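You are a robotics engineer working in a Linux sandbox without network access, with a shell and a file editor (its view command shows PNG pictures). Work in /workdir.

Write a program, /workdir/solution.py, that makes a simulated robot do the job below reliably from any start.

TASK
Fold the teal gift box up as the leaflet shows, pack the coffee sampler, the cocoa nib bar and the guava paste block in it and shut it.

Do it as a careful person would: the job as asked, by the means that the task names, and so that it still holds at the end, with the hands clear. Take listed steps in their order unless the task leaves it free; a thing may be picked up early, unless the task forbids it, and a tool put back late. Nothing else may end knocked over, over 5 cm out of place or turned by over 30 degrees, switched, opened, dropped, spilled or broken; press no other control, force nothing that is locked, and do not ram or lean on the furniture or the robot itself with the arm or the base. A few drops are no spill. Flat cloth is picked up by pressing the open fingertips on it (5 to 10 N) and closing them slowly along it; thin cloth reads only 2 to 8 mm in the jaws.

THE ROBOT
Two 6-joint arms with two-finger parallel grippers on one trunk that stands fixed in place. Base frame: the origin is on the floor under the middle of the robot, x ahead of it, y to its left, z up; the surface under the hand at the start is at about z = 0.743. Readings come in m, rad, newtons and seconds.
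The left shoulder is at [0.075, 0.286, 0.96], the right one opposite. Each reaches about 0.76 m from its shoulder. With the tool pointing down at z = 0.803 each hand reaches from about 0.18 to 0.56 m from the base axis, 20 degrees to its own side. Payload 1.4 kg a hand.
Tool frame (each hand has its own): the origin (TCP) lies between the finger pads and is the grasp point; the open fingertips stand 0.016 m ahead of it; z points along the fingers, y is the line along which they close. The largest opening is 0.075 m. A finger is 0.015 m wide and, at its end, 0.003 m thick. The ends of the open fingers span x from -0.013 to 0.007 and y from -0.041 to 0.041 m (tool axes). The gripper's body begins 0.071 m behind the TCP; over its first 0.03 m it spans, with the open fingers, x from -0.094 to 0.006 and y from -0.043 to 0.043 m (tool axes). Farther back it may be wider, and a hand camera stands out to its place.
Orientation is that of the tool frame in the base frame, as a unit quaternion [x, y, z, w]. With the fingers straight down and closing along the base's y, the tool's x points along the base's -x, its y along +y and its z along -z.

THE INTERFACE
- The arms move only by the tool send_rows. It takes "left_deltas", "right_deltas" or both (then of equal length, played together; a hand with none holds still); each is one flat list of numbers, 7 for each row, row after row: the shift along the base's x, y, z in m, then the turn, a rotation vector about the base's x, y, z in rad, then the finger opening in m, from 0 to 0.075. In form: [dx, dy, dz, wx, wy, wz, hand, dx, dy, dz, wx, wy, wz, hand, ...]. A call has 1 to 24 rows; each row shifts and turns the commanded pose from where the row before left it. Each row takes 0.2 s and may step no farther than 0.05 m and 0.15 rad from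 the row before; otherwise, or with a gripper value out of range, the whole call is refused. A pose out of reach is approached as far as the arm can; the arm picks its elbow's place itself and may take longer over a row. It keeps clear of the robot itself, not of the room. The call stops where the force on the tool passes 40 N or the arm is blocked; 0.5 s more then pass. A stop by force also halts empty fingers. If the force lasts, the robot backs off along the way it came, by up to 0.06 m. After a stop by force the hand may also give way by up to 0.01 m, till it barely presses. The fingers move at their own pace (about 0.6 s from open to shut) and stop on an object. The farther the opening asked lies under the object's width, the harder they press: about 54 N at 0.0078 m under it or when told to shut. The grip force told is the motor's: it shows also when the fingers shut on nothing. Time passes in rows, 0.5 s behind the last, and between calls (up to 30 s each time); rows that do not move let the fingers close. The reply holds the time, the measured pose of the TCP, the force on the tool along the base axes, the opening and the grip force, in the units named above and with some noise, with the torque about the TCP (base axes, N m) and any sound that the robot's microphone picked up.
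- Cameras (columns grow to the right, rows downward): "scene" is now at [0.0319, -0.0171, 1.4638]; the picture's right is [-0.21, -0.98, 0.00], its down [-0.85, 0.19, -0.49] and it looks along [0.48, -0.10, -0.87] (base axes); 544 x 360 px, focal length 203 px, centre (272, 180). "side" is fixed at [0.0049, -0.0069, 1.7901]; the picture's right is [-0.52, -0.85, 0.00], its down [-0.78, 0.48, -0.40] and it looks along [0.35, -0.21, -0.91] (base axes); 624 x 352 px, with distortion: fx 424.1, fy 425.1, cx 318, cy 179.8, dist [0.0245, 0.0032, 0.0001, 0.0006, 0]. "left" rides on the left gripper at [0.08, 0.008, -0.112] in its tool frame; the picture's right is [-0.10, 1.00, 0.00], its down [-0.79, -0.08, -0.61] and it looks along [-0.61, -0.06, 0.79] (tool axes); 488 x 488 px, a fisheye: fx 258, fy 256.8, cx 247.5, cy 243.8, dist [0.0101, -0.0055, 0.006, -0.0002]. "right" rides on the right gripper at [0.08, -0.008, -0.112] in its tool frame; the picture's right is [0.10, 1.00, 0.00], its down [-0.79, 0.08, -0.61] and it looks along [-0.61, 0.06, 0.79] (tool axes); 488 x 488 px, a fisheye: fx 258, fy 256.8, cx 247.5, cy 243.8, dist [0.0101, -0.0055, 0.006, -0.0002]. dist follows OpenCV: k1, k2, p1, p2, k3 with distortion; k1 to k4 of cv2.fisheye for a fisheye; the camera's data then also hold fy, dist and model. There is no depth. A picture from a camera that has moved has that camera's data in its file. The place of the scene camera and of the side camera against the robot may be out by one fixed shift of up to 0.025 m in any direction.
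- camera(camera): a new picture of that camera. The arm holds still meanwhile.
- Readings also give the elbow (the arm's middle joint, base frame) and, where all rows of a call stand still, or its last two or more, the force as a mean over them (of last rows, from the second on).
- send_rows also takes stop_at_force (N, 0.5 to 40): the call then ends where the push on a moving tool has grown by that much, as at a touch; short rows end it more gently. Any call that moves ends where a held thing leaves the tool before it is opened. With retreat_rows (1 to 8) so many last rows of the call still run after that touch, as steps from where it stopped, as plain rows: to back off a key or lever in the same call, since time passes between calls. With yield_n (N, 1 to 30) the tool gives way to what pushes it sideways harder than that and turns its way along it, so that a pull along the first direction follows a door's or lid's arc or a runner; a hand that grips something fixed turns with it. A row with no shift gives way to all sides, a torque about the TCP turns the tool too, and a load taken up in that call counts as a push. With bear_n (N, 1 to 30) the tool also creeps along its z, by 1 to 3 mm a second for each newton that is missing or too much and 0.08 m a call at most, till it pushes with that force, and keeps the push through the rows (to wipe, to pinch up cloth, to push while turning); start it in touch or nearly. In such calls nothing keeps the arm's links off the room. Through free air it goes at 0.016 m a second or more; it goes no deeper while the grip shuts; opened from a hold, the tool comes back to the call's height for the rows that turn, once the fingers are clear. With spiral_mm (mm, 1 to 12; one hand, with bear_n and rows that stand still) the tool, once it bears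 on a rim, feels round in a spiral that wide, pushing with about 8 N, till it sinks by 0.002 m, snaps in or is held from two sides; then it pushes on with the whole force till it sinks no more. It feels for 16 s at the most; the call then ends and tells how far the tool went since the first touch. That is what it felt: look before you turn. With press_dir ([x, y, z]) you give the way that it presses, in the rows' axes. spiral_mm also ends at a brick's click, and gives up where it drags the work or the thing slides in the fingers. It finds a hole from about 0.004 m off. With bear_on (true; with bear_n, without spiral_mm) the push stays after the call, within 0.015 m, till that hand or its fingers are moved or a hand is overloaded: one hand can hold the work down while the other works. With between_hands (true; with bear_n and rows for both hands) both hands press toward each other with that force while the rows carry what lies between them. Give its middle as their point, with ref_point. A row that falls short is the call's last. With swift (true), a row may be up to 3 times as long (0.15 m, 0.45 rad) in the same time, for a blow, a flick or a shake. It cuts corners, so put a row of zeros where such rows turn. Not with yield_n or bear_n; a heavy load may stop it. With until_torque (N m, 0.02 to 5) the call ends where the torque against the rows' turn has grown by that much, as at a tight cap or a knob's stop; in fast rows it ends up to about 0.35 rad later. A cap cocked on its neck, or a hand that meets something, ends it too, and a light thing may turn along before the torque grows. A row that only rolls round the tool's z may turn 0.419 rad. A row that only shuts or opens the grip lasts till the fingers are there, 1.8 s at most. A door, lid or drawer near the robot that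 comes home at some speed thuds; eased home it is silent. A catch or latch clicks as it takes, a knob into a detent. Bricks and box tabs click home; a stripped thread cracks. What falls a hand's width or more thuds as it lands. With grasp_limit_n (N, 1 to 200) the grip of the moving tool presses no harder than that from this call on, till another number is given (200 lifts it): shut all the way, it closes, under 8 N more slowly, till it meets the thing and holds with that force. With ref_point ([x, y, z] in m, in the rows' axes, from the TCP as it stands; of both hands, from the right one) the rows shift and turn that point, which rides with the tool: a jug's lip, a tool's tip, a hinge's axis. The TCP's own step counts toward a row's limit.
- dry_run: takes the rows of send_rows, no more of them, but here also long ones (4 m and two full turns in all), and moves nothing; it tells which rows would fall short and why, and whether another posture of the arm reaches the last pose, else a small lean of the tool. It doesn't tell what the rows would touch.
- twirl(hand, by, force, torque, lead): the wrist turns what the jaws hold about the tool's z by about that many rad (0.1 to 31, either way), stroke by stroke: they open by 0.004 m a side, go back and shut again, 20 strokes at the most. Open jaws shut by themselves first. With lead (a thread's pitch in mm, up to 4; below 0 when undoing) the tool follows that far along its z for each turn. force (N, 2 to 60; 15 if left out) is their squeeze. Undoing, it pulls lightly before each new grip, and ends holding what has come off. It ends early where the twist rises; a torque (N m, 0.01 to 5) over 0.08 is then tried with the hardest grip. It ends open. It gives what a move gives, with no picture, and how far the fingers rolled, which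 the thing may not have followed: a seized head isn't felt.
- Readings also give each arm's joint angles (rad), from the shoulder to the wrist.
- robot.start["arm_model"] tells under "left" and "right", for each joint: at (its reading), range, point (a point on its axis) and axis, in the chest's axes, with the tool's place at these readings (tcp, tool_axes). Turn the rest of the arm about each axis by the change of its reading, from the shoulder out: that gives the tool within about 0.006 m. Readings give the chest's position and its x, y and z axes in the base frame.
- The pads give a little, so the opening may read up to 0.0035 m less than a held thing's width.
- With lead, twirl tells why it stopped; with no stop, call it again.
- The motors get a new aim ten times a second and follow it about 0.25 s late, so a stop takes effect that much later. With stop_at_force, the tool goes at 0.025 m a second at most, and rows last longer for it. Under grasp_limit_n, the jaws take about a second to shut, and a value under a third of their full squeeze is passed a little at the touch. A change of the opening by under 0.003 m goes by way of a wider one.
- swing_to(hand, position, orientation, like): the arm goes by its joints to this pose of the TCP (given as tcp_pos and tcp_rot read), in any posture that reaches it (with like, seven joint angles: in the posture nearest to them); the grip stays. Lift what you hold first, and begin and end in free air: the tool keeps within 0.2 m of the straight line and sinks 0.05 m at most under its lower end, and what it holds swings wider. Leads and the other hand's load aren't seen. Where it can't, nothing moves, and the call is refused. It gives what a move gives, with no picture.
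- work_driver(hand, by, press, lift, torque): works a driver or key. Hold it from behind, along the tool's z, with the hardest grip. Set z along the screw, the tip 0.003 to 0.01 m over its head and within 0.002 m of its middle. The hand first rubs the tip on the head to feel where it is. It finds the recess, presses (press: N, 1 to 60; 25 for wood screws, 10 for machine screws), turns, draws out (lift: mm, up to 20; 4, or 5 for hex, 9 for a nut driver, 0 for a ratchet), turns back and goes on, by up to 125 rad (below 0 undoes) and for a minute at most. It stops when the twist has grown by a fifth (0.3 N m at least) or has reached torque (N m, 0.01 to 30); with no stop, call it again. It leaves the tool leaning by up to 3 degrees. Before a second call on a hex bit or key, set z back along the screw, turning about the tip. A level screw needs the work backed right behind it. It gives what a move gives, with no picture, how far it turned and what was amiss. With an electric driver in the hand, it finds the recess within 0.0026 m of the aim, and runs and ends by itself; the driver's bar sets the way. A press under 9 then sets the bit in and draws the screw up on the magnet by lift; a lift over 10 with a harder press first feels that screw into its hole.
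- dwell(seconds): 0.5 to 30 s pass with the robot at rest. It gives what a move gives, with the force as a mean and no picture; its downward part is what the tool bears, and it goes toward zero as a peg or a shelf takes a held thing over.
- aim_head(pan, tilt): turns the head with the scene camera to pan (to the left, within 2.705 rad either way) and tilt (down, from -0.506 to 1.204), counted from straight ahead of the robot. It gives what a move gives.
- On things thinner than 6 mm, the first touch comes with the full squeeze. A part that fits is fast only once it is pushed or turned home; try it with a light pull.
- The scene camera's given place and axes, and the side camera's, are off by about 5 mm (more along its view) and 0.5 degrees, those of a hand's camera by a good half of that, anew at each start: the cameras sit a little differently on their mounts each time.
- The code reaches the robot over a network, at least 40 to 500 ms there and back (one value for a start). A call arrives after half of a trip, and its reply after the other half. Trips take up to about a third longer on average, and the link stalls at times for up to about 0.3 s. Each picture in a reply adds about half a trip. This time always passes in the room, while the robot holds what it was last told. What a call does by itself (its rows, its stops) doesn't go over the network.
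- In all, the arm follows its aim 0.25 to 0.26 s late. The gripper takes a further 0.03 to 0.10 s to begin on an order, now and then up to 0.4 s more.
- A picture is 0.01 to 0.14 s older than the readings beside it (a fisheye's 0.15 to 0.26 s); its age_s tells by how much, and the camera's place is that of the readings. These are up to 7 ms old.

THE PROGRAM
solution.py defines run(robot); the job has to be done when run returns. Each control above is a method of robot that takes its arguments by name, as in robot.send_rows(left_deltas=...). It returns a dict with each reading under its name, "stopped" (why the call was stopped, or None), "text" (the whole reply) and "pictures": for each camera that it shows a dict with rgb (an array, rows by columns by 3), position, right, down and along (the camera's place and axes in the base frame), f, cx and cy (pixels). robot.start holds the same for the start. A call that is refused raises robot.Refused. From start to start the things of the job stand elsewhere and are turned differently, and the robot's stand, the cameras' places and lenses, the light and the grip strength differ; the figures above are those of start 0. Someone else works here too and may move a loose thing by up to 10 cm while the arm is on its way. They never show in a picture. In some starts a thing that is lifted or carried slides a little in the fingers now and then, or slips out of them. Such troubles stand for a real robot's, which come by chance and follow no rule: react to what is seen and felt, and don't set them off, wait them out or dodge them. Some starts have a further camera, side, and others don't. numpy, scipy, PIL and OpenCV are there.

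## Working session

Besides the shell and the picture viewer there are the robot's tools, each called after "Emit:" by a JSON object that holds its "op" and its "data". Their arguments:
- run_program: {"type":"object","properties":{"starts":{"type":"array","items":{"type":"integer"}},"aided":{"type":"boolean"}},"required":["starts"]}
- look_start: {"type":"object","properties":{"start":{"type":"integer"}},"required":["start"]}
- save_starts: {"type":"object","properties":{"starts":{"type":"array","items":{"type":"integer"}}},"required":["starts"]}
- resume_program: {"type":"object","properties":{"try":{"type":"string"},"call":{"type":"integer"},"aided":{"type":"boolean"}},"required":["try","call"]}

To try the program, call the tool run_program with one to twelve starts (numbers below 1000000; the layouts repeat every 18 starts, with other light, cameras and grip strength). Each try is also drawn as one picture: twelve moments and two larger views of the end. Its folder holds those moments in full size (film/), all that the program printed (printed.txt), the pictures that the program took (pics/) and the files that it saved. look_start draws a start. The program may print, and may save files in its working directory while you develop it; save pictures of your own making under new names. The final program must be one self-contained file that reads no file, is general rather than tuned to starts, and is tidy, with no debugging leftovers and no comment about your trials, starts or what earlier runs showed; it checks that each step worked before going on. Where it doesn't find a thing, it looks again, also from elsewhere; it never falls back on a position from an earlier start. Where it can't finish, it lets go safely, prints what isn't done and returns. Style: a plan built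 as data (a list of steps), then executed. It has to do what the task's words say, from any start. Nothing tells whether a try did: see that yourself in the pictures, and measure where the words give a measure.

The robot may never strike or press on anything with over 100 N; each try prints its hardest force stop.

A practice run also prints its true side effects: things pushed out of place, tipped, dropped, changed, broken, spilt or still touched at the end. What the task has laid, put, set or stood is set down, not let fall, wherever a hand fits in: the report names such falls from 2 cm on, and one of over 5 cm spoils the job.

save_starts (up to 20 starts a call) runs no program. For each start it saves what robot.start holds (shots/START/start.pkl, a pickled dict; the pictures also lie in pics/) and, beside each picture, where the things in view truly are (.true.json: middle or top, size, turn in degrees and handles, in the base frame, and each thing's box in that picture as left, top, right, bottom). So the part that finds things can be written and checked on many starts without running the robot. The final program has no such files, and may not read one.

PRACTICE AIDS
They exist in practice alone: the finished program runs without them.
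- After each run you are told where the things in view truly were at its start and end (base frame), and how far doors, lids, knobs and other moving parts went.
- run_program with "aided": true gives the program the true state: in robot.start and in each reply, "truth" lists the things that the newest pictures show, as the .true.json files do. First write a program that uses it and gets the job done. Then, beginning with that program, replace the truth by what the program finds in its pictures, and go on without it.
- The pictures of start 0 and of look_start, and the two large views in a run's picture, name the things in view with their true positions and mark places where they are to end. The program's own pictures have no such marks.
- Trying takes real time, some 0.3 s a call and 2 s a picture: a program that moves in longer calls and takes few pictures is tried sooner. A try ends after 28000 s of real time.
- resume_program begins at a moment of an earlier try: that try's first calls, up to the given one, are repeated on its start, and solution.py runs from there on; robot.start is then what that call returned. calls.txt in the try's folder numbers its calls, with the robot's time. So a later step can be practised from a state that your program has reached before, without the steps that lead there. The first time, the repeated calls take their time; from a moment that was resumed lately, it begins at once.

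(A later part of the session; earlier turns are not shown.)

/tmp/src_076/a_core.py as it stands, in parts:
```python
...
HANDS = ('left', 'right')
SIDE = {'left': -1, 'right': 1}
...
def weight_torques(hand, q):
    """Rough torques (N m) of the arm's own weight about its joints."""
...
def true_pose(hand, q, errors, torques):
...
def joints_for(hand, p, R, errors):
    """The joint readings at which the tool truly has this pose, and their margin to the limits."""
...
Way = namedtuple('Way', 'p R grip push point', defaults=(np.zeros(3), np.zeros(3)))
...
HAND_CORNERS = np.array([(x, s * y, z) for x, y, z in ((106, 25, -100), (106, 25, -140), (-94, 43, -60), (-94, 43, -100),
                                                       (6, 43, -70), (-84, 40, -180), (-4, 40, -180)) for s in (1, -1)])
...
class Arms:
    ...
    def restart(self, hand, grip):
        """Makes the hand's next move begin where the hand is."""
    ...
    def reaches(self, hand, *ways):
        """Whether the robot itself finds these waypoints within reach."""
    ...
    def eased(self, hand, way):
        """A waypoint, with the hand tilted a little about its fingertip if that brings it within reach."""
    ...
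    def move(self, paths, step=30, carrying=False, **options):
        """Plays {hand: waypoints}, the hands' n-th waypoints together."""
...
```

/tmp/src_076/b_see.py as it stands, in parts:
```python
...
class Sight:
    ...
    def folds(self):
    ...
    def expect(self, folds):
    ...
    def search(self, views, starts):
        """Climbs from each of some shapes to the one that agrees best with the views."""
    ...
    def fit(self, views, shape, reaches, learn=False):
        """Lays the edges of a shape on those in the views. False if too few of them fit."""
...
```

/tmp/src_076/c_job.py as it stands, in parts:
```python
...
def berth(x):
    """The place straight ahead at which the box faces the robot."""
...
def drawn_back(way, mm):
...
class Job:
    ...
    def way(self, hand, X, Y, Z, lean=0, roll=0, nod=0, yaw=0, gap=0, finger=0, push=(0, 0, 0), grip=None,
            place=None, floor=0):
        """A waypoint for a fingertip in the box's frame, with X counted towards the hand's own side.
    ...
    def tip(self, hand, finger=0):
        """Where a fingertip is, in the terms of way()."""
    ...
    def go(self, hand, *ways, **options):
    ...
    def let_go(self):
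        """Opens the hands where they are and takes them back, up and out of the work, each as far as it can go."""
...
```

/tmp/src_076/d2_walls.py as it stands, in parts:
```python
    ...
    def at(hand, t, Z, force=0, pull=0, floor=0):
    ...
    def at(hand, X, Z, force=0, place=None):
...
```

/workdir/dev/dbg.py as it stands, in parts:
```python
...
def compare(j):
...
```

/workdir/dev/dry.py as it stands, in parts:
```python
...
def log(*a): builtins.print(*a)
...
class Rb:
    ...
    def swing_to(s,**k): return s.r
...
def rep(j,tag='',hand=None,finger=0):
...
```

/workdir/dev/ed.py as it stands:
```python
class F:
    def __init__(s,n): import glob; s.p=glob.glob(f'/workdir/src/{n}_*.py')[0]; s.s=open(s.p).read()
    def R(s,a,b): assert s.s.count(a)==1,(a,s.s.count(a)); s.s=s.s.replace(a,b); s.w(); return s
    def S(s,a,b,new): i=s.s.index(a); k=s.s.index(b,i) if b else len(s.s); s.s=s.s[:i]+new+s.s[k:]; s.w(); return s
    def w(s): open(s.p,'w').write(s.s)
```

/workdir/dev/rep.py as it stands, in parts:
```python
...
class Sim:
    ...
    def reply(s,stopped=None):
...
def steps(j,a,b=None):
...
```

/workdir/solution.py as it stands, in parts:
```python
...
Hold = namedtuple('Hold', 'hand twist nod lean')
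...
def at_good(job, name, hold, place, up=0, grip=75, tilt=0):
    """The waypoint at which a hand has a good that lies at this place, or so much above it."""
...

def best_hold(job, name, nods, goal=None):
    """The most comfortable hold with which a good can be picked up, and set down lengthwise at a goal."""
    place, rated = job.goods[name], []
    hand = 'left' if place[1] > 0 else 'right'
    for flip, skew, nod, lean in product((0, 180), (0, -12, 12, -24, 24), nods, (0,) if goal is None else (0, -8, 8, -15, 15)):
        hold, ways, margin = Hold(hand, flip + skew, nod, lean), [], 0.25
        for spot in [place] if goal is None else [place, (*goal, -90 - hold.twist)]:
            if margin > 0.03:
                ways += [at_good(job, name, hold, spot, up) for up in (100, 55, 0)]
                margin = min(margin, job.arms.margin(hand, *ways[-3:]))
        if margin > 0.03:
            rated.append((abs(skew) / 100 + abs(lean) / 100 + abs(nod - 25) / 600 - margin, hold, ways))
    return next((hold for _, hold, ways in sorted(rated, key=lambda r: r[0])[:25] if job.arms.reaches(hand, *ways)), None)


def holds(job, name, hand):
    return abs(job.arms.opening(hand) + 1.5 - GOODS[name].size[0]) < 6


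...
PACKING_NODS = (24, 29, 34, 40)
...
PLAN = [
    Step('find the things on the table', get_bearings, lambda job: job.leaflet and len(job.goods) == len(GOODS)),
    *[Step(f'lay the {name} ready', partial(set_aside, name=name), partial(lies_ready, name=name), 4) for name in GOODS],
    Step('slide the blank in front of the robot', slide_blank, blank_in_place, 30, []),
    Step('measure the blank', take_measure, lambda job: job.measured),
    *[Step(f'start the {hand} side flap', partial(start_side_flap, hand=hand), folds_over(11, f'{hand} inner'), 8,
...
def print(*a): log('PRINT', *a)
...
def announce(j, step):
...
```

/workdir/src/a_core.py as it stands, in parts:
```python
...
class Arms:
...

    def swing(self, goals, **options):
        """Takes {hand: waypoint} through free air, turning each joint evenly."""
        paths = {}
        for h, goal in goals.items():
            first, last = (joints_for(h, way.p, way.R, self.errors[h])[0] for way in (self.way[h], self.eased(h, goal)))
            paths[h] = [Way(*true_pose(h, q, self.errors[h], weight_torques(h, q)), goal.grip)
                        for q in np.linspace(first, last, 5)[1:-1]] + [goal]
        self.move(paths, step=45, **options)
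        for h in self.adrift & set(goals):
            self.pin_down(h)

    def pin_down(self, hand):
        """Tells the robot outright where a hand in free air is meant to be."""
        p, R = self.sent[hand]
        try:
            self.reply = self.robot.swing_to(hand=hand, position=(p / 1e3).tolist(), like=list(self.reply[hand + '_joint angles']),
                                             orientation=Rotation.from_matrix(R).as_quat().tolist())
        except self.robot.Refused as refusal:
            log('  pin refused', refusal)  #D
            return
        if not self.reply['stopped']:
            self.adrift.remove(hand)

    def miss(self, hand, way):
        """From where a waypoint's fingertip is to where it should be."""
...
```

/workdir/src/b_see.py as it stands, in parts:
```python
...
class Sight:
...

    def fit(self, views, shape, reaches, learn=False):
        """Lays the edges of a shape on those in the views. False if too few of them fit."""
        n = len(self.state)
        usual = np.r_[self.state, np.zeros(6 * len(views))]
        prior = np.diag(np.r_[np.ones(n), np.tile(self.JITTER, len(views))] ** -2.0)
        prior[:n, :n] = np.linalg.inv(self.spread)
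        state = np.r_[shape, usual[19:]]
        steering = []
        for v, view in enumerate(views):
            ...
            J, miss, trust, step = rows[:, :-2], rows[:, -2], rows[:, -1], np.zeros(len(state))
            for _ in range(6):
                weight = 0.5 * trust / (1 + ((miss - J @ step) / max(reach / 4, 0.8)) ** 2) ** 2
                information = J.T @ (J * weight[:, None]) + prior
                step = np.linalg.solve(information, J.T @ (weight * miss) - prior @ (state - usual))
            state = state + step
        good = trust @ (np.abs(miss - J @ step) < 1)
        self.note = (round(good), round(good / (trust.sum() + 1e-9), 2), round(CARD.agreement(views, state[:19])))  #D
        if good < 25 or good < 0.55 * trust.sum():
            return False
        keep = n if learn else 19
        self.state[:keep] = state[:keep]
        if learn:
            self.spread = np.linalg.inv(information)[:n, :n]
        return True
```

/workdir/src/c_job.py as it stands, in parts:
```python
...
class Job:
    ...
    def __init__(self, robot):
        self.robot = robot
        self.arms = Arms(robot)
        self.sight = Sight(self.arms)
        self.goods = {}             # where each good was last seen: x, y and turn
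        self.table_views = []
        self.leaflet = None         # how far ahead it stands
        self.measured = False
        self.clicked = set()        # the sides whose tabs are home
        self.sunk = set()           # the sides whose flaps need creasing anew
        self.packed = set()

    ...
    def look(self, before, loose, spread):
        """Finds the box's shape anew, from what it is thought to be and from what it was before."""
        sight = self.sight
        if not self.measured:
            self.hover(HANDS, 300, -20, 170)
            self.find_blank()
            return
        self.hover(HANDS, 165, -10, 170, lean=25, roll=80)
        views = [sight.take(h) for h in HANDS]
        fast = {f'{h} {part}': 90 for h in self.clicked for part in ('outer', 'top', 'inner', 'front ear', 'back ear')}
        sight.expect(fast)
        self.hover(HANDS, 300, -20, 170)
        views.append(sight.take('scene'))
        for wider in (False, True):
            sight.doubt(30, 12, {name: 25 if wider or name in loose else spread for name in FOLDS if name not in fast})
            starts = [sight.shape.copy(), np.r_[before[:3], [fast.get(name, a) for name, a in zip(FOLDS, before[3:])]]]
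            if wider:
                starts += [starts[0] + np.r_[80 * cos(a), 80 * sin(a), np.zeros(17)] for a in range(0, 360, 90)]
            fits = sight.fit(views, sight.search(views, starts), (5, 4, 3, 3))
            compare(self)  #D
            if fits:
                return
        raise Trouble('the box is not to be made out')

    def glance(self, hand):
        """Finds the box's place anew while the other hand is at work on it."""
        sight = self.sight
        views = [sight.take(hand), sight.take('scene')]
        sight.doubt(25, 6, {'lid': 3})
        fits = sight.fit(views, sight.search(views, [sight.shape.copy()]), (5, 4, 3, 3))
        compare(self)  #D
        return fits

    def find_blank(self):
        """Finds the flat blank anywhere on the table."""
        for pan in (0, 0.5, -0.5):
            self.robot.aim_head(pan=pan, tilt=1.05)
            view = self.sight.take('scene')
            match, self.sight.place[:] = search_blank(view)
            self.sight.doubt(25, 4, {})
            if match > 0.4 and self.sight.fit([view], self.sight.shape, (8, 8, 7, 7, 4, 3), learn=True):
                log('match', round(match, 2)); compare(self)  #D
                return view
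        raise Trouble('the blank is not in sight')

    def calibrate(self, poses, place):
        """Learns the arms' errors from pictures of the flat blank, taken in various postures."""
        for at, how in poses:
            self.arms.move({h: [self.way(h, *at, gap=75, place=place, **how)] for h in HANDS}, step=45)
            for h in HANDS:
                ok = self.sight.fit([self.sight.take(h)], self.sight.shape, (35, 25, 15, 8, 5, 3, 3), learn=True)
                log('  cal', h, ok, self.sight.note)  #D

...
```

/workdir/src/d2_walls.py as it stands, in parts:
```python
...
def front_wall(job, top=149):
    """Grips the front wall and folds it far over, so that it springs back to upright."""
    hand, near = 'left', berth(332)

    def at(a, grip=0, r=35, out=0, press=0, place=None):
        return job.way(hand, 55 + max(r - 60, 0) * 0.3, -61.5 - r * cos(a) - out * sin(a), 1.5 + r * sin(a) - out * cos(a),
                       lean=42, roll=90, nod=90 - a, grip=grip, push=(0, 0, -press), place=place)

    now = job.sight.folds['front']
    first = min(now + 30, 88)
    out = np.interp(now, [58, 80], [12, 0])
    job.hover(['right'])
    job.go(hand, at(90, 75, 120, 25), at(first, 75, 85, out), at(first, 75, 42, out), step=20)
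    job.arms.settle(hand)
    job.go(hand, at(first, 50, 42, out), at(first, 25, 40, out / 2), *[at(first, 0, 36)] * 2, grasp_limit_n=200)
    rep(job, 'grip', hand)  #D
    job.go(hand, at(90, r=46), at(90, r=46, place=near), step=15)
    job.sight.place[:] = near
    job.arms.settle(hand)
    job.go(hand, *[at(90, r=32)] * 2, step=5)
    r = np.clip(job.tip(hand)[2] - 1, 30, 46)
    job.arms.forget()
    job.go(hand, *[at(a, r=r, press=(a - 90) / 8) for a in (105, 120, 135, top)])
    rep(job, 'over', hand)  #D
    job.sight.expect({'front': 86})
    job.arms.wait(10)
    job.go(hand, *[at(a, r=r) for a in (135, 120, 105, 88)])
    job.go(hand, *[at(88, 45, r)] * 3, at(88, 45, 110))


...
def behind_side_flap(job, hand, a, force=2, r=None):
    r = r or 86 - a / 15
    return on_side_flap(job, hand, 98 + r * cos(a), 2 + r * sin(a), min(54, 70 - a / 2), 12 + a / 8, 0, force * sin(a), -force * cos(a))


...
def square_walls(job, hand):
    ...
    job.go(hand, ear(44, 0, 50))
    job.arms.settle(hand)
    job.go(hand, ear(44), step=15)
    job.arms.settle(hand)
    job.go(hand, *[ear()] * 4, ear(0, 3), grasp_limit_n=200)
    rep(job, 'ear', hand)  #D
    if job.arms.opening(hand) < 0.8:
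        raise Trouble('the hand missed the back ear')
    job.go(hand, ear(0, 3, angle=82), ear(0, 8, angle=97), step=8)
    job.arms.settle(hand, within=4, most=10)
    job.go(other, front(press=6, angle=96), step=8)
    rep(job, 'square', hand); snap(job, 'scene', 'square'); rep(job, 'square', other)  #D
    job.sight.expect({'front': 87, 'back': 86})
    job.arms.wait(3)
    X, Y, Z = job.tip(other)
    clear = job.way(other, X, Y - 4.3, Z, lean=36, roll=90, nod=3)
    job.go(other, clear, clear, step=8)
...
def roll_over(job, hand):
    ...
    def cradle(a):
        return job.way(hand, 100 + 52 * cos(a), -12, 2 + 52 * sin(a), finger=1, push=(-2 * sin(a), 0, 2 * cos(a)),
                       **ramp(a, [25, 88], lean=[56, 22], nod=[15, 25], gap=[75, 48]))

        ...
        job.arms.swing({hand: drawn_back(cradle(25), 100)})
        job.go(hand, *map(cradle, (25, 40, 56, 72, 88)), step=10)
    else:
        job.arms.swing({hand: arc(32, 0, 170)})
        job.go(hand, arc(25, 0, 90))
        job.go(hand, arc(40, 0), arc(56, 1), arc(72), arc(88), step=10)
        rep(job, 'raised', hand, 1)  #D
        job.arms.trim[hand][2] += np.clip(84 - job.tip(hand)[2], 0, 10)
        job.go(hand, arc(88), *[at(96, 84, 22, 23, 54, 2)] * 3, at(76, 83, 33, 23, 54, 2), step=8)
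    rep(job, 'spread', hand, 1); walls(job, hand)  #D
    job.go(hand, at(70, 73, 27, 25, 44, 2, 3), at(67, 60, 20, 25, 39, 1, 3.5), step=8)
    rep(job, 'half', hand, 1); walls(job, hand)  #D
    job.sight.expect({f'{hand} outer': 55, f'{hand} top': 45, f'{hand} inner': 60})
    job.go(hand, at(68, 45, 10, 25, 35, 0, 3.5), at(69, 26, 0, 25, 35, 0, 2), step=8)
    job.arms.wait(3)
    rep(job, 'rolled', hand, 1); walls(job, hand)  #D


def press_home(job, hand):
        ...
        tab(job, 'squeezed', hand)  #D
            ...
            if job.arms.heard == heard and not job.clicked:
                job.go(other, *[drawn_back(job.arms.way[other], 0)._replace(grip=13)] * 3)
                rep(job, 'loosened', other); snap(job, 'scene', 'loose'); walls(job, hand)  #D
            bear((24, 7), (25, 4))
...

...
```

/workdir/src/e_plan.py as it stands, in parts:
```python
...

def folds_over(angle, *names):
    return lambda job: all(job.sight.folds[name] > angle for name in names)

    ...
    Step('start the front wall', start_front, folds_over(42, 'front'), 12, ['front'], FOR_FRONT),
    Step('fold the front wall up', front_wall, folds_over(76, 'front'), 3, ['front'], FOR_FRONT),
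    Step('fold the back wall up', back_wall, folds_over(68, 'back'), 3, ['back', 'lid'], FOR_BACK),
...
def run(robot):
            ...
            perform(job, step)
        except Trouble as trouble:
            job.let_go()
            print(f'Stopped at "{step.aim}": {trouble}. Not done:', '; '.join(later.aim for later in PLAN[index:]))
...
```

```bash
cd /workdir/dev; python3 - <<'P'
from ed import F
f=F('a')
f.S('    def swing(self, goals, **options):','        self.move(paths, step=45',"""    def between(self, hand, start, goal):
        \"\"\"The waypoints that the hand passes from one to another if each joint turns evenly.\"\"\"
        errors = self.errors[hand]
        first, last = (joints_for(hand, way.p, way.R, errors)[0] for way in (start, goal))
        return [Way(*true_pose(hand, q, errors, weight_torques(hand, q)), goal.grip) for q in np.linspace(first, last, 5)[1:-1]]

    def swing(self, goals, **options):
        \"\"\"Takes {hand: waypoint} through free air, turning each joint evenly.\"\"\"
        paths = {h: self.between(h, self.way[h], self.eased(h, goal)) + [goal] for h, goal in goals.items()}
""")
f.R("""        try:
            self.reply = self.robot.swing_to(hand=hand, position=(p / 1e3).tolist(), like=list(self.reply[hand + '_joint angles']),
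                                             orientation=Rotation.from_matrix(R).as_quat().tolist())
        except self.robot.Refused as refusal:
            log('  pin refused', refusal)  #D
            return
        if not self.reply['stopped']:
            self.adrift.remove(hand)
""","""        with suppress(self.robot.Refused):
            self.reply = self.robot.swing_to(hand=hand, position=(p / 1e3).tolist(), like=list(self.reply[hand + '_joint angles']),
                                             orientation=Rotation.from_matrix(R).as_quat().tolist())
            if not self.reply['stopped']:
                self.adrift.remove(hand)
""")
f=F('b')
f.R("def fit(self, views, shape, reaches, learn=False):","def fit(self, views, shape, reaches, learn=False, least=25):")
f.R("if good < 25 or","if good < least or")
f=F('c')
f.R("""            fits = sight.fit(views, sight.search(views, starts), (5, 4, 3, 3))
            compare(self)  #D
            if fits:
                return
""","""            if sight.fit(views, sight.search(views, starts), (5, 4, 3, 3), least=100):
                compare(self)  #D
                return
            compare(self)  #D
""")
f.R("""        fits = sight.fit(views, sight.search(views, [sight.shape.copy()]), (5, 4, 3, 3))
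        compare(self)  #D
        return fits
""","""        sight.fit(views, sight.search(views, [sight.shape.copy()]), (5, 4, 3, 3))
        compare(self)  #D
""")
f.R("ok = self.sight.fit(","self.sight.fit(").R("log('  cal', h, ok, self","log('  cal', h, self")
f.R("        self.clicked = set() ","        self.front_folds = 0        # how often the front wall was folded right over; part of the way counts half\n        self.clicked = set() ")
f=F('d1')
f.S('def best_hold(job','def holds(job',"""def room_to_box(job, hand, pick_ways):
    \"\"\"How far a hand stays to the side of the standing box and its wings, on its way to a good and at it.\"\"\"
    beside = job.way(hand, 250, 0, 60, nod=25, place=berth(400))
    corners = np.vstack([way.p + HAND_CORNERS @ way.R.T for way in job.arms.between(hand, beside, pick_ways[0]) + pick_ways])
    middle = job.sight.place[1] if job.clicked else 0
    return (SIDE[hand] * (middle - corners[:, 1])).min() - (160 if job.clicked else 175)


def best_hold(job, name, nods, goal=None):
    \"\"\"The most comfortable hold with which a good can be picked up to be packed, or to be set down lengthwise at a goal.\"\"\"
    place, rated = job.goods[name], []
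    hand = 'left' if place[1] > 0 else 'right'
    for flip, skew, nod, lean in product((0, 180), (0, -12, 12, -24, 24), nods, (0,) if goal is None else (0, -8, 8, -15, 15)):
        hold, ways, margin = Hold(hand, flip + skew, nod, lean), [], 0.25
        for spot in [place] if goal is None else [place, (*goal, -90 - hold.twist)]:
            if margin > 0.03:
                ways += [at_good(job, name, hold, spot, up) for up in (100, 55, 0)]
                margin = min(margin, job.arms.margin(hand, *ways[-3:]))
        if margin > 0.03:
            overlap = max(-room_to_box(job, hand, ways[:3]), 0) if goal is None or job.clicked else 0
            if goal is not None or not overlap:
                rated.append((overlap / 30 + abs(skew) / 100 + abs(lean) / 100 + abs(nod - 25) / 600 - margin, hold, ways))
    return next((hold for _, hold, ways in sorted(rated, key=lambda r: r[0])[:25] if job.arms.reaches(hand, *ways)), None)


""")
f=F('d2')
f.R("""    rep(job, 'over', hand)  #D
    job.sight.expect({'front': 86})
""","""    rep(job, 'over', hand)  #D
    job.front_folds += 1 if job.tip(hand)[2] < 36 else 0.5
    job.sight.expect({'front': 86})
""")
f.R("min(54, 70 - a / 2), 12 + a / 8, 0,","min(54, 70 - a / 2), 12 + a / 5.5, 0,")
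f.R("lean=[56, 22], nod=[15, 25]","lean=[56, 22], nod=[15, 30]")
f.R("*[at(96, 84, 22, 23, 54, 2)] * 3, at(76, 83, 33, 23, 54, 2)","*[at(96, 84, 22, 28, 54, 2)] * 3, at(76, 83, 33, 29, 54, 2)")
f.R("at(70, 73, 27, 25, 44, 2, 3), at(67, 60, 20, 25, 39, 1, 3.5)","at(70, 73, 27, 31, 44, 2, 3), at(67, 60, 20, 31, 39, 1, 3.5)")
f.R("at(68, 45, 10, 25, 35, 0, 3.5), at(69, 26, 0, 25, 35, 0, 2)","at(68, 45, 10, 31, 35, 0, 3.5), at(69, 26, 0, 31, 35, 0, 2)")
f.R("ear(0, 8, angle=97)","ear(0, 10, angle=96)")
f.R("""                job.go(other, *[drawn_back(job.arms.way[other], 0)._replace(grip=13)] * 3)
""","""                job.arms.trim[other][:] = 0
                job.arms.restart(other, 13)
                job.go(other, *[job.arms.way[other]] * 3)
""")
f=F('e')
f.R("front_wall, folds_over(76, 'front'), 3,","front_wall, front_stands, 4,")
f.R("""def folds_over(angle""","""def front_stands(job):
    return job.front_folds >= 1 and job.sight.folds['front'] > 76


def folds_over(angle""")
f.R("""        except Trouble as trouble:
            job.let_go()""","""        except (Trouble, robot.Refused) as trouble:
            job.let_go()""")
P
cat > /tmp/t1.py <<'P'
import time
def tr(name,place,clicked):
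    j.goods[name]=np.array(place,float); j.clicked=set(clicked); t=time.time()
    h=best_hold(j,name,PACKING_NODS); 
    room=h and round(room_to_box(j,h.hand,[at_good(j,name,h,j.goods[name],u) for u in (100,55,0)]))
    log(name[:5],place,clicked,'pack:',h,room,'aside:',best_hold(j,name,range(-30,51,10),(410,np.sign(place[1])*375)) if not h else '',round(time.time()-t,2))
g='guava paste block'
tr(g,(608,-257,192),HANDS); tr(g,(608,-257,192),()); tr('cocoa nib bar',(616,267,242),HANDS); tr('cocoa nib bar',(616,267,242),())
for x in (380,410,500,590):
  for y in (375,-375,515):
    for tw in (-90,-66,-114): tr(g,(x,y,tw),())
tr(g,(400,-240,-90),HANDS); tr(g,(400,-200,-90),HANDS); tr(g,(400,-170,-60),HANDS); tr(g,(420,-290,0),HANDS)
P
python3 dry.py ../runs/076_start106/state_22a.pkl "$(cat /tmp/t1.py)" | grep -v 'every row'
```

```text
guava (608, -257, 192) ('left', 'right') pack: Hold(hand='right', twist=156, nod=40, lean=0) 27 aside:  0.05
guava (608, -257, 192) () pack: Hold(hand='right', twist=156, nod=40, lean=0) 16 aside:  0.05
cocoa (616, 267, 242) ('left', 'right') pack: Hold(hand='left', twist=0, nod=24, lean=0) 43 aside:  0.07
cocoa (616, 267, 242) () pack: Hold(hand='left', twist=0, nod=24, lean=0) 25 aside:  0.07
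guava (380, 375, -90) () pack: Hold(hand='left', twist=0, nod=24, lean=0) 66 aside:  0.07
guava (380, 375, -66) () pack: Hold(hand='left', twist=0, nod=24, lean=0) 58 aside:  0.07
guava (380, 375, -114) () pack: Hold(hand='left', twist=0, nod=24, lean=0) 63 aside:  0.07
guava (380, -375, -90) () pack: Hold(hand='right', twist=0, nod=24, lean=0) 66 aside:  0.07
guava (380, -375, -66) () pack: Hold(hand='right', twist=0, nod=24, lean=0) 63 aside:  0.07
guava (380, -375, -114) () pack: Hold(hand='right', twist=0, nod=24, lean=0) 58 aside:  0.07
guava (380, 515, -90) () pack: Hold(hand='left', twist=0, nod=24, lean=0) 97 aside:  0.07
guava (380, 515, -66) () pack: Hold(hand='left', twist=0, nod=24, lean=0) 91 aside:  0.07
guava (380, 515, -114) () pack: Hold(hand='left', twist=0, nod=24, lean=0) 93 aside:  0.07
guava (410, 375, -90) () pack: Hold(hand='left', twist=0, nod=24, lean=0) 63 aside:  0.07
guava (410, 375, -66) () pack: Hold(hand='left', twist=0, nod=24, lean=0) 56 aside:  0.07
guava (410, 375, -114) () pack: Hold(hand='left', twist=0, nod=24, lean=0) 60 aside:  0.07
guava (410, -375, -90) () pack: Hold(hand='right', twist=0, nod=24, lean=0) 63 aside:  0.07
guava (410, -375, -66) () pack: Hold(hand='right', twist=0, nod=24, lean=0) 60 aside:  0.07
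guava (410, -375, -114) () pack: Hold(hand='right', twist=0, nod=24, lean=0) 56 aside:  0.07
guava (410, 515, -90) () pack: Hold(hand='left', twist=0, nod=24, lean=0) 93 aside:  0.07
guava (410, 515, -66) () pack: Hold(hand='left', twist=0, nod=24, lean=0) 87 aside:  0.07
guava (410, 515, -114) () pack: Hold(hand='left', twist=0, nod=24, lean=0) 89 aside:  0.07
guava (500, 375, -90) () pack: Hold(hand='left', twist=0, nod=24, lean=0) 57 aside:  0.07
guava (500, 375, -66) () pack: Hold(hand='left', twist=0, nod=24, lean=0) 51 aside:  0.07
guava (500, 375, -114) () pack: Hold(hand='left', twist=0, nod=24, lean=0) 53 aside:  0.07
guava (500, -375, -90) () pack: Hold(hand='right', twist=0, nod=24, lean=0) 57 aside:  0.07
guava (500, -375, -66) () pack: Hold(hand='right', twist=0, nod=24, lean=0) 53 aside:  0.07
guava (500, -375, -114) () pack: Hold(hand='right', twist=0, nod=24, lean=0) 51 aside:  0.07
guava (500, 515, -90) () pack: Hold(hand='left', twist=0, nod=24, lean=0) 84 aside:  0.07
guava (500, 515, -66) () pack: Hold(hand='left', twist=0, nod=24, lean=0) 78 aside:  0.07
guava (500, 515, -114) () pack: Hold(hand='left', twist=0, nod=24, lean=0) 79 aside:  0.07
guava (590, 375, -90) () pack: Hold(hand='left', twist=0, nod=24, lean=0) 52 aside:  0.07
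guava (590, 375, -66) () pack: Hold(hand='left', twist=0, nod=24, lean=0) 46 aside:  0.07
guava (590, 375, -114) () pack: Hold(hand='left', twist=0, nod=24, lean=0) 47 aside:  0.07
guava (590, -375, -90) () pack: Hold(hand='right', twist=0, nod=24, lean=0) 52 aside:  0.07
guava (590, -375, -66) () pack: Hold(hand='right', twist=0, nod=24, lean=0) 47 aside:  0.07
guava (590, -375, -114) () pack: Hold(hand='right', twist=0, nod=24, lean=0) 46 aside:  0.07
guava (590, 515, -90) () pack: Hold(hand='left', twist=0, nod=24, lean=0) 76 aside:  0.07
guava (590, 515, -66) () pack: Hold(hand='left', twist=0, nod=24, lean=0) 70 aside:  0.07
guava (590, 515, -114) () pack: Hold(hand='left', twist=0, nod=29, lean=0) 72 aside:  0.06
guava (400, -240, -90) ('left', 'right') pack: Hold(hand='right', twist=0, nod=24, lean=0) 33 aside:  0.07
guava (400, -200, -90) ('left', 'right') pack: None None aside: Hold(hand='right', twist=0, nod=20, lean=8) 0.9
guava (400, -170, -60) ('left', 'right') pack: None None aside: Hold(hand='right', twist=12, nod=50, lean=15) 0.9
guava (420, -290, 0) ('left', 'right') pack: Hold(hand='right', twist=0, nod=24, lean=0) 40 aside:  0.08
took 0.0 s 44 calls
```

```bash
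cd /workdir/dev; python3 - <<'P'
from ed import F
F('e').R("        announce(job, step)  #D\n","        announce(job, step)  #D\n        print(f'Now: {step.aim}')\n")
P
python3 dry.py ../runs/076_start97/state_18a.pkl "
def walls(*a): pass
def tab(*a): pass
ph=press_home
def press_home(j,h):
    global MINW
    MINW=0.009; ph(j,h); MINW=0.003
side_wall(j,'right'); side_wall(j,'right'); j.sight.expect({'right top':40,'right inner':55}); side_wall(j,'right'); j.sunk.clear(); j.clicked={'right'}; side_wall(j,'left')" 2>&1 | grep -v loosened | tail -40
python3 dry.py ../runs/076_start96/state_10a.pkl "front_wall(j); log(j.front_folds); j.sight.expect({'front':101}); j.sight.place[:]=berth(349); carry_by_front(j,berth(372)); front_wall(j); log(j.front_folds, front_stands(j))" | tail
cat > final.sh <<'S'
#!/bin/bash
cd /workdir/dev
{ cat head.txt; cat $(LC_ALL=C ls ../src/*.py) | grep -v '  #D$'; } > ../solution.py
python3 -m py_compile ../solution.py && python3 lint.py
S
cat > head.txt <<'S'
"""Folds the teal gift box from its flat blank, packs the three goods in it and shuts it.

PLAN, at the end, lists the steps. Each is tried until its result has been seen or heard, and after each
a model of the folding card is fitted to new pictures. Card springs back, so every crease is folded well
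past the angle at which it is to stay.
"""
S
cat > lint.py <<'S'
import ast,builtins,symtable,re,collections
src=open('/workdir/solution.py').read(); tree=ast.parse(src); top=symtable.symtable(src,'s','exec')
G={s.get_name() for s in top.get_symbols() if s.is_assigned() or s.is_imported() or s.is_namespace()}
def walk(t):
    yield t
    for c in t.get_children(): yield from walk(c)
for t in walk(top):
    for s in t.get_symbols():
        n=s.get_name()
        if s.is_global() and s.is_referenced() and n not in G and not hasattr(builtins,n): print('UNDEFINED',t.get_name(),n)
        if t.get_type()=='function' and s.is_local() and not s.is_referenced() and n not in('_','.0','self') and not any(n in [x.get_name() for x in c.get_symbols() if x.is_free()] for c in walk(t)): print('unused',t.get_name(),n)
words=collections.Counter(re.findall(r'\w+',src))
for n in G|{f.name for f in ast.walk(tree) if isinstance(f,ast.FunctionDef)}|{a.attr for a in ast.walk(tree) if isinstance(a,ast.Attribute) and isinstance(a.ctx,ast.Store)}:
    if words[n]<2 and n not in('run','__init__'): print('never used',n)
print(len(src.split('\n')),'lines, longest',max(map(len,src.split('\n'))), 'truth' in src, 'open(' in src, '#D' in src, re.findall(r'\n{4,}',src).__len__())
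S
chmod +x final.sh; ./final.sh
```

```text
  front wall right [ 47. -71.  42.] margin 0.78 stand 124
  ear left [97. 32. 35.] margin 1.2 stand 120
  square left [109. -12.  -7.] margin 0.86 stand 88
  square right [ 59. -70.  22.] margin 0.95 stand 161
  back off right [ 54. -70.  19.] margin 0.78 stand 128
  raised right [91. -9. 92.] margin 0.76 stand 76
  spread right [115.  -2.  55.] margin 0.78 stand 86
  half right [109. -20.  33.] margin 0.73 stand 73
  rolled right [109. -20.  17.] margin 0.68 stand 68
  front wall right [ 39. -55.  52.] margin 0.89 stand 142
  raised left [91. -8. 93.] margin 0.71 stand 71
  front wall right [ 47. -69.  42.] margin 0.81 stand 129
  ear left [101.  14.  22.] margin 0.99 stand 100
  square left [109. -12.  -7.] margin 0.86 stand 88
  square right [ 59. -70.  22.] margin 0.95 stand 161
  back off right [ 54. -70.  19.] margin 0.78 stand 128
  spread right [88. -7. 65.] margin 0.67 stand 67
  half right [109. -20.  33.] margin 0.73 stand 73
  rolled right [109. -20.  17.] margin 0.68 stand 68
  front wall right [ 39. -55.  52.] margin 0.89 stand 142
  raised left [91. -8. 93.] margin 0.71 stand 71
  spread left [115.  -1.  55.] margin 0.77 stand 80
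  half left [109. -19.  34.] margin 0.69 stand 69
  rolled left [109. -19.  17.] margin 0.65 stand 65
took 362.50000000000284 s 219 calls
  grip left [ 51. -56.  42.] margin 0.69 stand 110
  over left [ 63. -28. -17.] margin 0.12 stand 135
1
  front wall left [ 37. -54.  50.] margin 0.72 stand 86
  grip left [ 55. -62.  38.] margin 0.66 stand 101
  over left [ 63. -28. -17.] margin 0.12 stand 135
2 True
took 84.29999999999961 s 45 calls
unused ramp x
unused ramp xs
unused move i
unused move spin
unused move done
unused __init__ name
unused expect folds
unused doubt folds
unused fit points
unused match_good good
unused match_good ground
unused match_good patch
unused both at
unused both specs
unused hover X
unused hover Y
unused hover Z
unused hover how
unused hover place
unused let_go shift
unused look loose
unused look spread
unused calibrate place
unused calibrate at
unused calibrate how
unused best_hold spot
unused free_spots wide
1819 lines, longest 141 False False False 0
```

```bash
cd /workdir; sed -n 76,224p src/b_see.py; cat src/bb_things.py
```

```text
    return frames


def frame(place):
    """Origin and axes of a frame on the table, given as x, y and turn."""
    return np.array([place[0], place[1], TABLE]), rot_z(place[2])


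def sides_of(polygon):
    """An anticlockwise polygon's corners, the ways to the next ones and the outward normals."""
    corners = np.array(polygon, float)
    ways = np.roll(corners, -1, 0) - corners
    return corners, ways, ways[:, ::-1] * [1, -1] / np.linalg.norm(ways, axis=1)[:, None]


class Card:
    """The box as a body of flat panels. A shape is its place followed by the angles of its creases."""

    def __init__(self, step=6):
        rows, self.bounds = [], np.zeros((len(PANELS), 3, 10))
        for k, (name, (_, _, _, outline)) in enumerate(PANELS.items()):
            hinges = [(FOLDS.index(n), PANELS[n][1], PANELS[n][2]) for n in FOLDS if name in (n, PANELS[n][0])]
            corners, ways, normals = sides_of(outline)
            self.bounds[k, :, :len(corners)] = np.c_[normals, -(normals * corners).sum(1) - 1].T
            for corner, way, normal in zip(corners, ways, normals):
                count = max(round(np.linalg.norm(way) / step), 1)
                for point in corner + way * (np.arange(count)[:, None] + 0.5) / count:
                    near = [i for i, at, axis in hinges if abs((point - at) @ [-axis[1], axis[0]]) < 1.5]
                    rows.append([k, *point, *normal, (near + [-1])[0]])
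        rows = np.array(rows)
        self.panel, self.crease = rows[:, 0].astype(int), rows[:, 5].astype(int)
        self.points, self.normals = rows[:, 1:3], rows[:, 3:5]
        self.firsts = np.flatnonzero(np.diff(self.panel)) + 1

    def posed(self, shape):
        """The panels' axes and origins and the points along their edges, in the base frame."""
        (origin, B), frames = frame(shape[:3]), folded(dict(zip(FOLDS, shape[3:]))).values()
        R, t = B @ np.array([R for R, _ in frames]), origin + np.array([t for _, t in frames]) @ B.T
        return R, t, t[self.panel] + np.einsum('nij,nj->ni', R[self.panel, :, :2], self.points)

    def seen(self, view, shape, posed):
        """The edge points as a view has them: their places, pixels and outward normals, and which of them show."""
        R, t, points = posed
        own = R[self.panel]
        outward, ray = np.einsum('nij,nj->ni', own[:, :, :2], self.normals), view.at - points
        far = (self.crease < 0) & ((outward * ray).sum(1) > 0)
        points = points + own[:, :, 2] * (np.sign((own[:, :, 2] * ray).sum(1)) * np.where(far, -1.5, 1.5))[:, None]
        pixels, along, out = view.project(np.array([points, points + np.cross(own[:, :, 2], outward), points + outward]))
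        normals = (along - pixels)[:, ::-1] * [1, -1] / (np.linalg.norm(along - pixels, axis=1)[:, None] + 1e-9)
        normals *= np.sign(((out - pixels) * normals).sum(1))[:, None]
        local, eye = (points - t[:, None]) @ R, (view.at - t[:, None]) @ R
        share = local[..., 2:] / (local[..., 2:] - eye[..., 2:] + 1e-9)
        through = local + share * (eye - local)
        through[..., 2] = 1
        hidden = ((through @ self.bounds).max(2) <= 0) & (share[..., 0] > 0) & (share[..., 0] < 1)
        hidden[self.panel, np.arange(len(points))] = False
        return points, pixels, normals, ~hidden.any(0) & ((self.crease < 0) | (shape[3 + self.crease] > 25))

    def agreement(self, views, shape):
        """How well a shape covers the teal of the views and lies along their edges."""
        posed, total = self.posed(shape), 0
        for view in views:
            _, pixels, normals, shows = self.seen(view, shape, posed)
            cover = np.zeros(view.teal.shape, np.uint8)
            for outline in np.split(np.int32(np.clip(pixels, -2000, 2000) * 8), self.firsts):
                cv2.fillPoly(cover, [outline], 1, shift=3)
            across = pixels[shows, None] + normals[shows, None] * np.array([[-2.0], [2.0]])
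            if len(across):
                colours, teal = view.sample(view.rgb, across), view.sample(view.teal, across)[:, 0]
                contrast = np.abs(colours[:, 0] - colours[:, 1]).sum(1) / (colours.sum((1, 2)) + 60)
                total += ((np.minimum(contrast / 0.08, 1) - 0.35) * (teal > 0.06)).sum()
            total += cv2.mean(view.votes, cover)[0] * cv2.countNonZero(cover) / 40
        return total


CARD = Card()


def search_blank(view):
    """The flat blank's rough place, from matching its shape to the table as seen from above."""
    cell, size = 6, 55
    x, y = np.meshgrid(np.arange(-200, 1000, cell), np.arange(-700, 700, cell))
    votes = view.sample(view.votes, view.project(np.stack([x, y, np.full_like(x, TABLE)], -1)))
    best = (-np.inf, None)
    for yaw in range(-180, 180, 3):
        shape = np.zeros((2 * size + 1,) * 2, np.float32)
        for _, _, _, outline in PANELS.values():
            cv2.fillPoly(shape, [np.int32(np.round(outline @ rot_z(yaw)[:2, :2].T / cell + size))], 1)
        shape = 2 * shape - cv2.dilate(shape, np.ones((9, 9)))
        match = cv2.matchTemplate(votes, shape, cv2.TM_CCORR) / np.abs(shape).sum()
        i, j = np.unravel_index(match.argmax(), match.shape)
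        if match[i, j] > best[0]:
            best = (match[i, j], np.array([x[i + size, j + size], y[i + size, j + size], yaw], float))
    return best


def find_edges(view, pixels, normals, reach, outline_only):
    """How far along each normal the clearest edge of something teal lies, and where there is one."""
    offsets = np.arange(-reach - 3, reach + 3.01, 0.5)
    across = pixels[:, None] + offsets[:, None] * normals[:, None]
    colours, teal = view.sample(view.rgb, across), view.sample(view.teal, across)
    inner, outer = colours[:, 4:-8], colours[:, 8:-4]
    contrast = np.abs(inner - outer).sum(2) / (colours.sum(2).mean(1)[:, None] * 2 + 60)
    wood = teal[:, 12:] < -0.04
    valid = (teal[:, :-12] > 0.07) & (colours[:, 12:].sum(2) > 0) & (wood | (not outline_only))
    k = (contrast * valid * np.exp(-(offsets[6:-6] / reach) ** 2)).argmax(1).clip(1, contrast.shape[1] - 2)
    rows = np.arange(len(k))
    before, peak, after = (contrast[rows, k + d] for d in (-1, 0, 1))
    found = valid[rows, k] & (peak > 0.025) & (peak >= np.maximum(before, after) * 0.97)
    shift = np.clip(0.25 * (after - before) / np.maximum(2 * peak - before - after, 1e-6), -0.5, 0.5)
    return offsets[6 + k] + shift, found * np.where(wood[rows, k], 1, 0.3)


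class Sight:
    """Keeps the box's shape and the errors of the arms and cameras, as one Kalman filter."""

    PART = {'box': slice(0, 19), 'scene': slice(19, 25), 'left': slice(25, 47), 'right': slice(47, 69)}
    JITTER = [1.0] * 3 + [0.004] * 3

    def __init__(self, arms):
        self.arms = arms
        self.state = np.r_[np.zeros(25), ARM_USUAL, ARM_USUAL]
        self.spread = np.diag(np.r_[np.ones(19), [13] * 3, [0.008] * 3, ARM_SPREAD, ARM_SPREAD]) ** 2
        self.shape, self.place = self.state[:19], self.state[:3]
        arms.errors = {h: self.state[self.PART[h]] for h in HANDS}

    @property
    def folds(self):
        return dict(zip(FOLDS, self.shape[3:]))

    def expect(self, folds):
        self.shape[3:] = [folds.get(name, angle) for name, angle in self.folds.items()]

    def take(self, camera):
        data, part = self.arms.robot.camera(camera=camera)['pictures'][camera], self.PART[camera]
        at, axes = np.array(data['position']) * 1e3, np.array([data['right'], data['down'], data['along']], float).T
        if camera == 'scene':
            def pose(state):
                return at + state[part][:3], turn(state[part][3:]) @ axes
        else:
            p, R = self.arms.reading(camera)
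            q = inverse(camera, p, R)[0]
            torques = weight_torques(camera, q)

            def pose(state):
                e = state[part]
                p_true, R_true = true_pose(camera, q, e, torques)
                return p_true + R_true @ (R.T @ (at - p) + e[EYE_SHIFT]), R_true @ turn(e[EYE_TILT]) @ R.T @ axes
        return View(data, pose, self.state)


# ---------------------------------------------------------------- the goods and the table

def oval(x, y, across, along, first=0, last=360):
    angles = np.linspace(first, last, 16)
    return np.c_[x + across * cos(angles), y + along * sin(angles)]


def bowl(y):
    return [(oval(0, y, 14, 13, 180), (160, 95, 70)), (oval(0, y, 12, 9, 0, 180), (80, 60, 58))]


# A good's width, length and height, its colour, and the patches of the print on its top.
Good = namedtuple('Good', 'size colour print')
GOODS = {
    'coffee sampler': Good((46, 85, 20), (178, 62, 60), [
        (oblong(-23, 23, -31, 29), (238, 230, 220)), (oblong(-18, 18, 12, 24), (175, 165, 160)),
        (oblong(-13, 13, 32, 39), (220, 160, 155)), (oblong(-7, 7, -38, -33), (210, 135, 130)), *bowl(-15)]),
    'cocoa nib bar': Good((40, 88, 16), (215, 190, 75), [
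        ([(-20, -44), (20, -44), (20, 10), (-20, -1)], (215, 212, 200)), (oblong(-16, 16, 26, 37), (120, 102, 58)),
        (oblong(-16, 16, -40, -36), (165, 163, 155)), *bowl(-16)]),
    'guava paste block': Good((42, 70, 17), (215, 138, 160), [
        ([(-21, -35), (21, -35), (21, 9), (-21, 0)], (218, 210, 192)), (oblong(-17, 17, 19, 31), (135, 85, 98)),
        (oblong(-16, 16, -32, -27), (172, 165, 150)), (oval(-4, -15, 8.5, 8.5), (232, 155, 55)),
        (oval(6, -12, 7, 7), (232, 155, 55))])}
SHADED_WOOD, SHADED_CARD = (135, 92, 68), (55, 95, 98)


def shades(rgb):
    """Brightness and two colour differences, which the light only shifts."""
    red, green, blue = np.log(rgb + 12).transpose(2, 0, 1)
    return cv2.GaussianBlur(np.dstack([(red + green + blue) / 3, 1.6 * (red - green), 1.2 * (green - blue)]), (0, 0), 1)


def sketch(good, cell, ground, gain):
    """A good's top as it looks from above, with a border of the ground's colour; in strong light it burns out."""
    half = np.round((np.array(good.size[:2]) + 6) / cell) * cell / 2
    image = np.full((*np.int32(half[::-1] * 8), 3), ground, np.float32)
    width, length = good.size[0] / 2, good.size[1] / 2
    for outline, colour in [(oblong(-width, width, -length, length), good.colour), *good.print]:
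        cv2.fillPoly(image, [np.int32((outline + half) * 4)], colour)
    image = np.minimum(image * gain + 1.4 * np.maximum(image * gain - 255, 0).mean(2, keepdims=True), 255)
    return shades(cv2.resize(image, tuple(np.int32(np.round(2 * half / cell))), interpolation=cv2.INTER_AREA))


def match_good(view, good, middle, reach, turns, cell, ground):
    """The best match of a good's top at one height: its score, middle and turn."""
    templates = [sketch(good, cell, ground, gain) for gain in (1, 1.35, 1.8)]
    n = int(reach / cell)
    u, v = np.meshgrid(*[(np.arange(-n, n + size) - (size - 1) / 2) * cell for size in templates[0].shape[1::-1]])
    best = (-1, middle, 0)
    for angle in turns:
        A = rot_z(angle)[:, :2]
        patch = shades(view.sample(view.rgb, view.project(middle + np.dstack([u, v]) @ A.T)))
        match = np.max([cv2.matchTemplate(patch, template, cv2.TM_CCOEFF_NORMED) for template in templates], 0)
        i, j = np.unravel_index(match.argmax(), match.shape)
        if match[i, j] > best[0]:
            best = (match[i, j], middle + A @ [j - n, i - n] * cell, angle)
    return best


def find_good(view, name, around, reach, in_box=False):
    """How well a good is seen near a spot, and its place; the score is 0 where another good fits better."""
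    middle = np.r_[around[:2], TABLE + 3 * in_box + GOODS[name].size[2]]
    ground = SHADED_CARD if in_box else SHADED_WOOD
    _, middle, angle = match_good(view, GOODS[name], middle, reach, range(0, 360, 12), 4, ground)
    score, middle, angle = match_good(view, GOODS[name], middle, 6, angle + np.arange(-9, 10, 1.5), 2, ground)
    rival = max(match_good(view, GOODS[other], middle, 10, [angle], 2, ground)[0] for other in GOODS if other != name)
    return score * (score > rival), np.r_[middle[:2], angle]


def table_map(view, x, y):
    """Where the table shows bare wood and where paper, on a grid of places."""
    rgb = view.sample(view.rgb, view.project(np.stack([x, y, np.full_like(x, TABLE)], -1))) + 5
    warmth, light = np.log(rgb[..., 0] / rgb[..., 2]), rgb.sum(2)
    warm = warmth > 0.3
    usual, level = np.median(warmth[warm]), np.median(light[warm])
    wood = (np.abs(warmth - usual) < 0.25) & (light > 0.4 * level) & (light < 1.7 * level)
    return wood, (warmth < usual - 0.3) & (rgb[..., 0] > 0.75 * rgb[..., 1]) & (light > 0.9 * level)


def find_leaflet(view):
    """How far ahead the leaflet stands."""
    x, y = np.meshgrid(np.arange(300.0, 1000, 4), np.arange(-300.0, 300, 4))
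    paper = cv2.morphologyEx(np.uint8(table_map(view, x, y)[1]), cv2.MORPH_CLOSE, np.ones((5, 5)))
    paper = cv2.morphologyEx(paper, cv2.MORPH_OPEN, np.ones((27, 3)), borderValue=0)
    return x[(paper > 0) & (np.abs(y) < 110)].min(initial=x.max())
```

```bash
cd /workdir/dev; ./final.sh | tail -1; rm -rf /tmp/src_077; cp -r ../src /tmp/src_077; cp ../solution.py /tmp/solution_077.py; head -20 ../solution.py; tail -48 ../solution.py; cd /tmp && python3 -c "
import importlib.util as u
s=u.spec_from_file_location('s','/workdir/solution.py'); m=u.module_from_spec(s); s.loader.exec_module(m); print(len(m.PLAN))"
```

```text
1819 lines, longest 141 False False False 0
"""Folds the teal gift box from its flat blank, packs the three goods in it and shuts it.

PLAN, at the end, lists the steps. Each is tried until its result has been seen or heard, and after each
a model of the folding card is fitted to new pictures. Card springs back, so every crease is folded well
past the angle at which it is to stay.
"""
import re
from collections import namedtuple
from contextlib import contextmanager, suppress
from functools import partial
from itertools import product

import cv2
import numpy as np
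from scipy.spatial.transform import Rotation

# Lengths are in mm and the angles of poses and creases in degrees, except inside the arm model.
HANDS = ('left', 'right')
SIDE = {'left': -1, 'right': 1}
OTHER = {'left': 'right', 'right': 'left'}
    Step('shut the lid', shut, is_shut, 4, ['lid', 'tuck'], FOR_SHUTTING)]


def attempt(job, action, creases):
    """Runs an action, gets out of any trouble and looks at the box again."""
    before, spread = job.sight.shape.copy(), 3
    try:
        action(job)
    except (Trouble, job.robot.Refused) as trouble:
        print(f'  trouble: {trouble}')
        job.let_go()
        spread = 12
    if creases is not None:
        job.look(before, creases, spread)


def bring_box(job, distance, leeway):
    """Moves the box until it stands square at this distance."""
    goal = berth(distance)
    for _ in range(3):
        if (np.abs(offset(job.sight.place, goal)) < leeway).all():
            break
        means = carry_by_sides if lid_tilt(job) > 22 else carry_by_front if job.sight.folds['front'] > 70 else drag
        attempt(job, partial(means, goal=goal), [])


def perform(job, step):
    for _ in range(step.tries):
        if step.done(job):
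            break
        print(f'Now: {step.aim}')
        if step.stand:
            bring_box(job, *step.stand)
        attempt(job, step.act, step.creases)
    if not step.done(job):
        raise Trouble(f'it did not work in {step.tries} tries')


def run(robot):
    job = Job(robot)
    for index, step in enumerate(PLAN):
        try:
            perform(job, step)
        except (Trouble, robot.Refused) as trouble:
            job.let_go()
            print(f'Stopped at "{step.aim}": {trouble}. Not done:', '; '.join(later.aim for later in PLAN[index:]))
            return
    print('The box is folded, packed and shut.')
28
```

```bash
cd /workdir; cmp solution.py /tmp/solution_077.py && echo same; wc -l solution.py; python3 -c "import solution; print('ok')"; grep -c "truth" solution.py; ls runs | tail -3
```

```text
same
1818 solution.py
ok
0
076_start96
076_start97
076_start99
```

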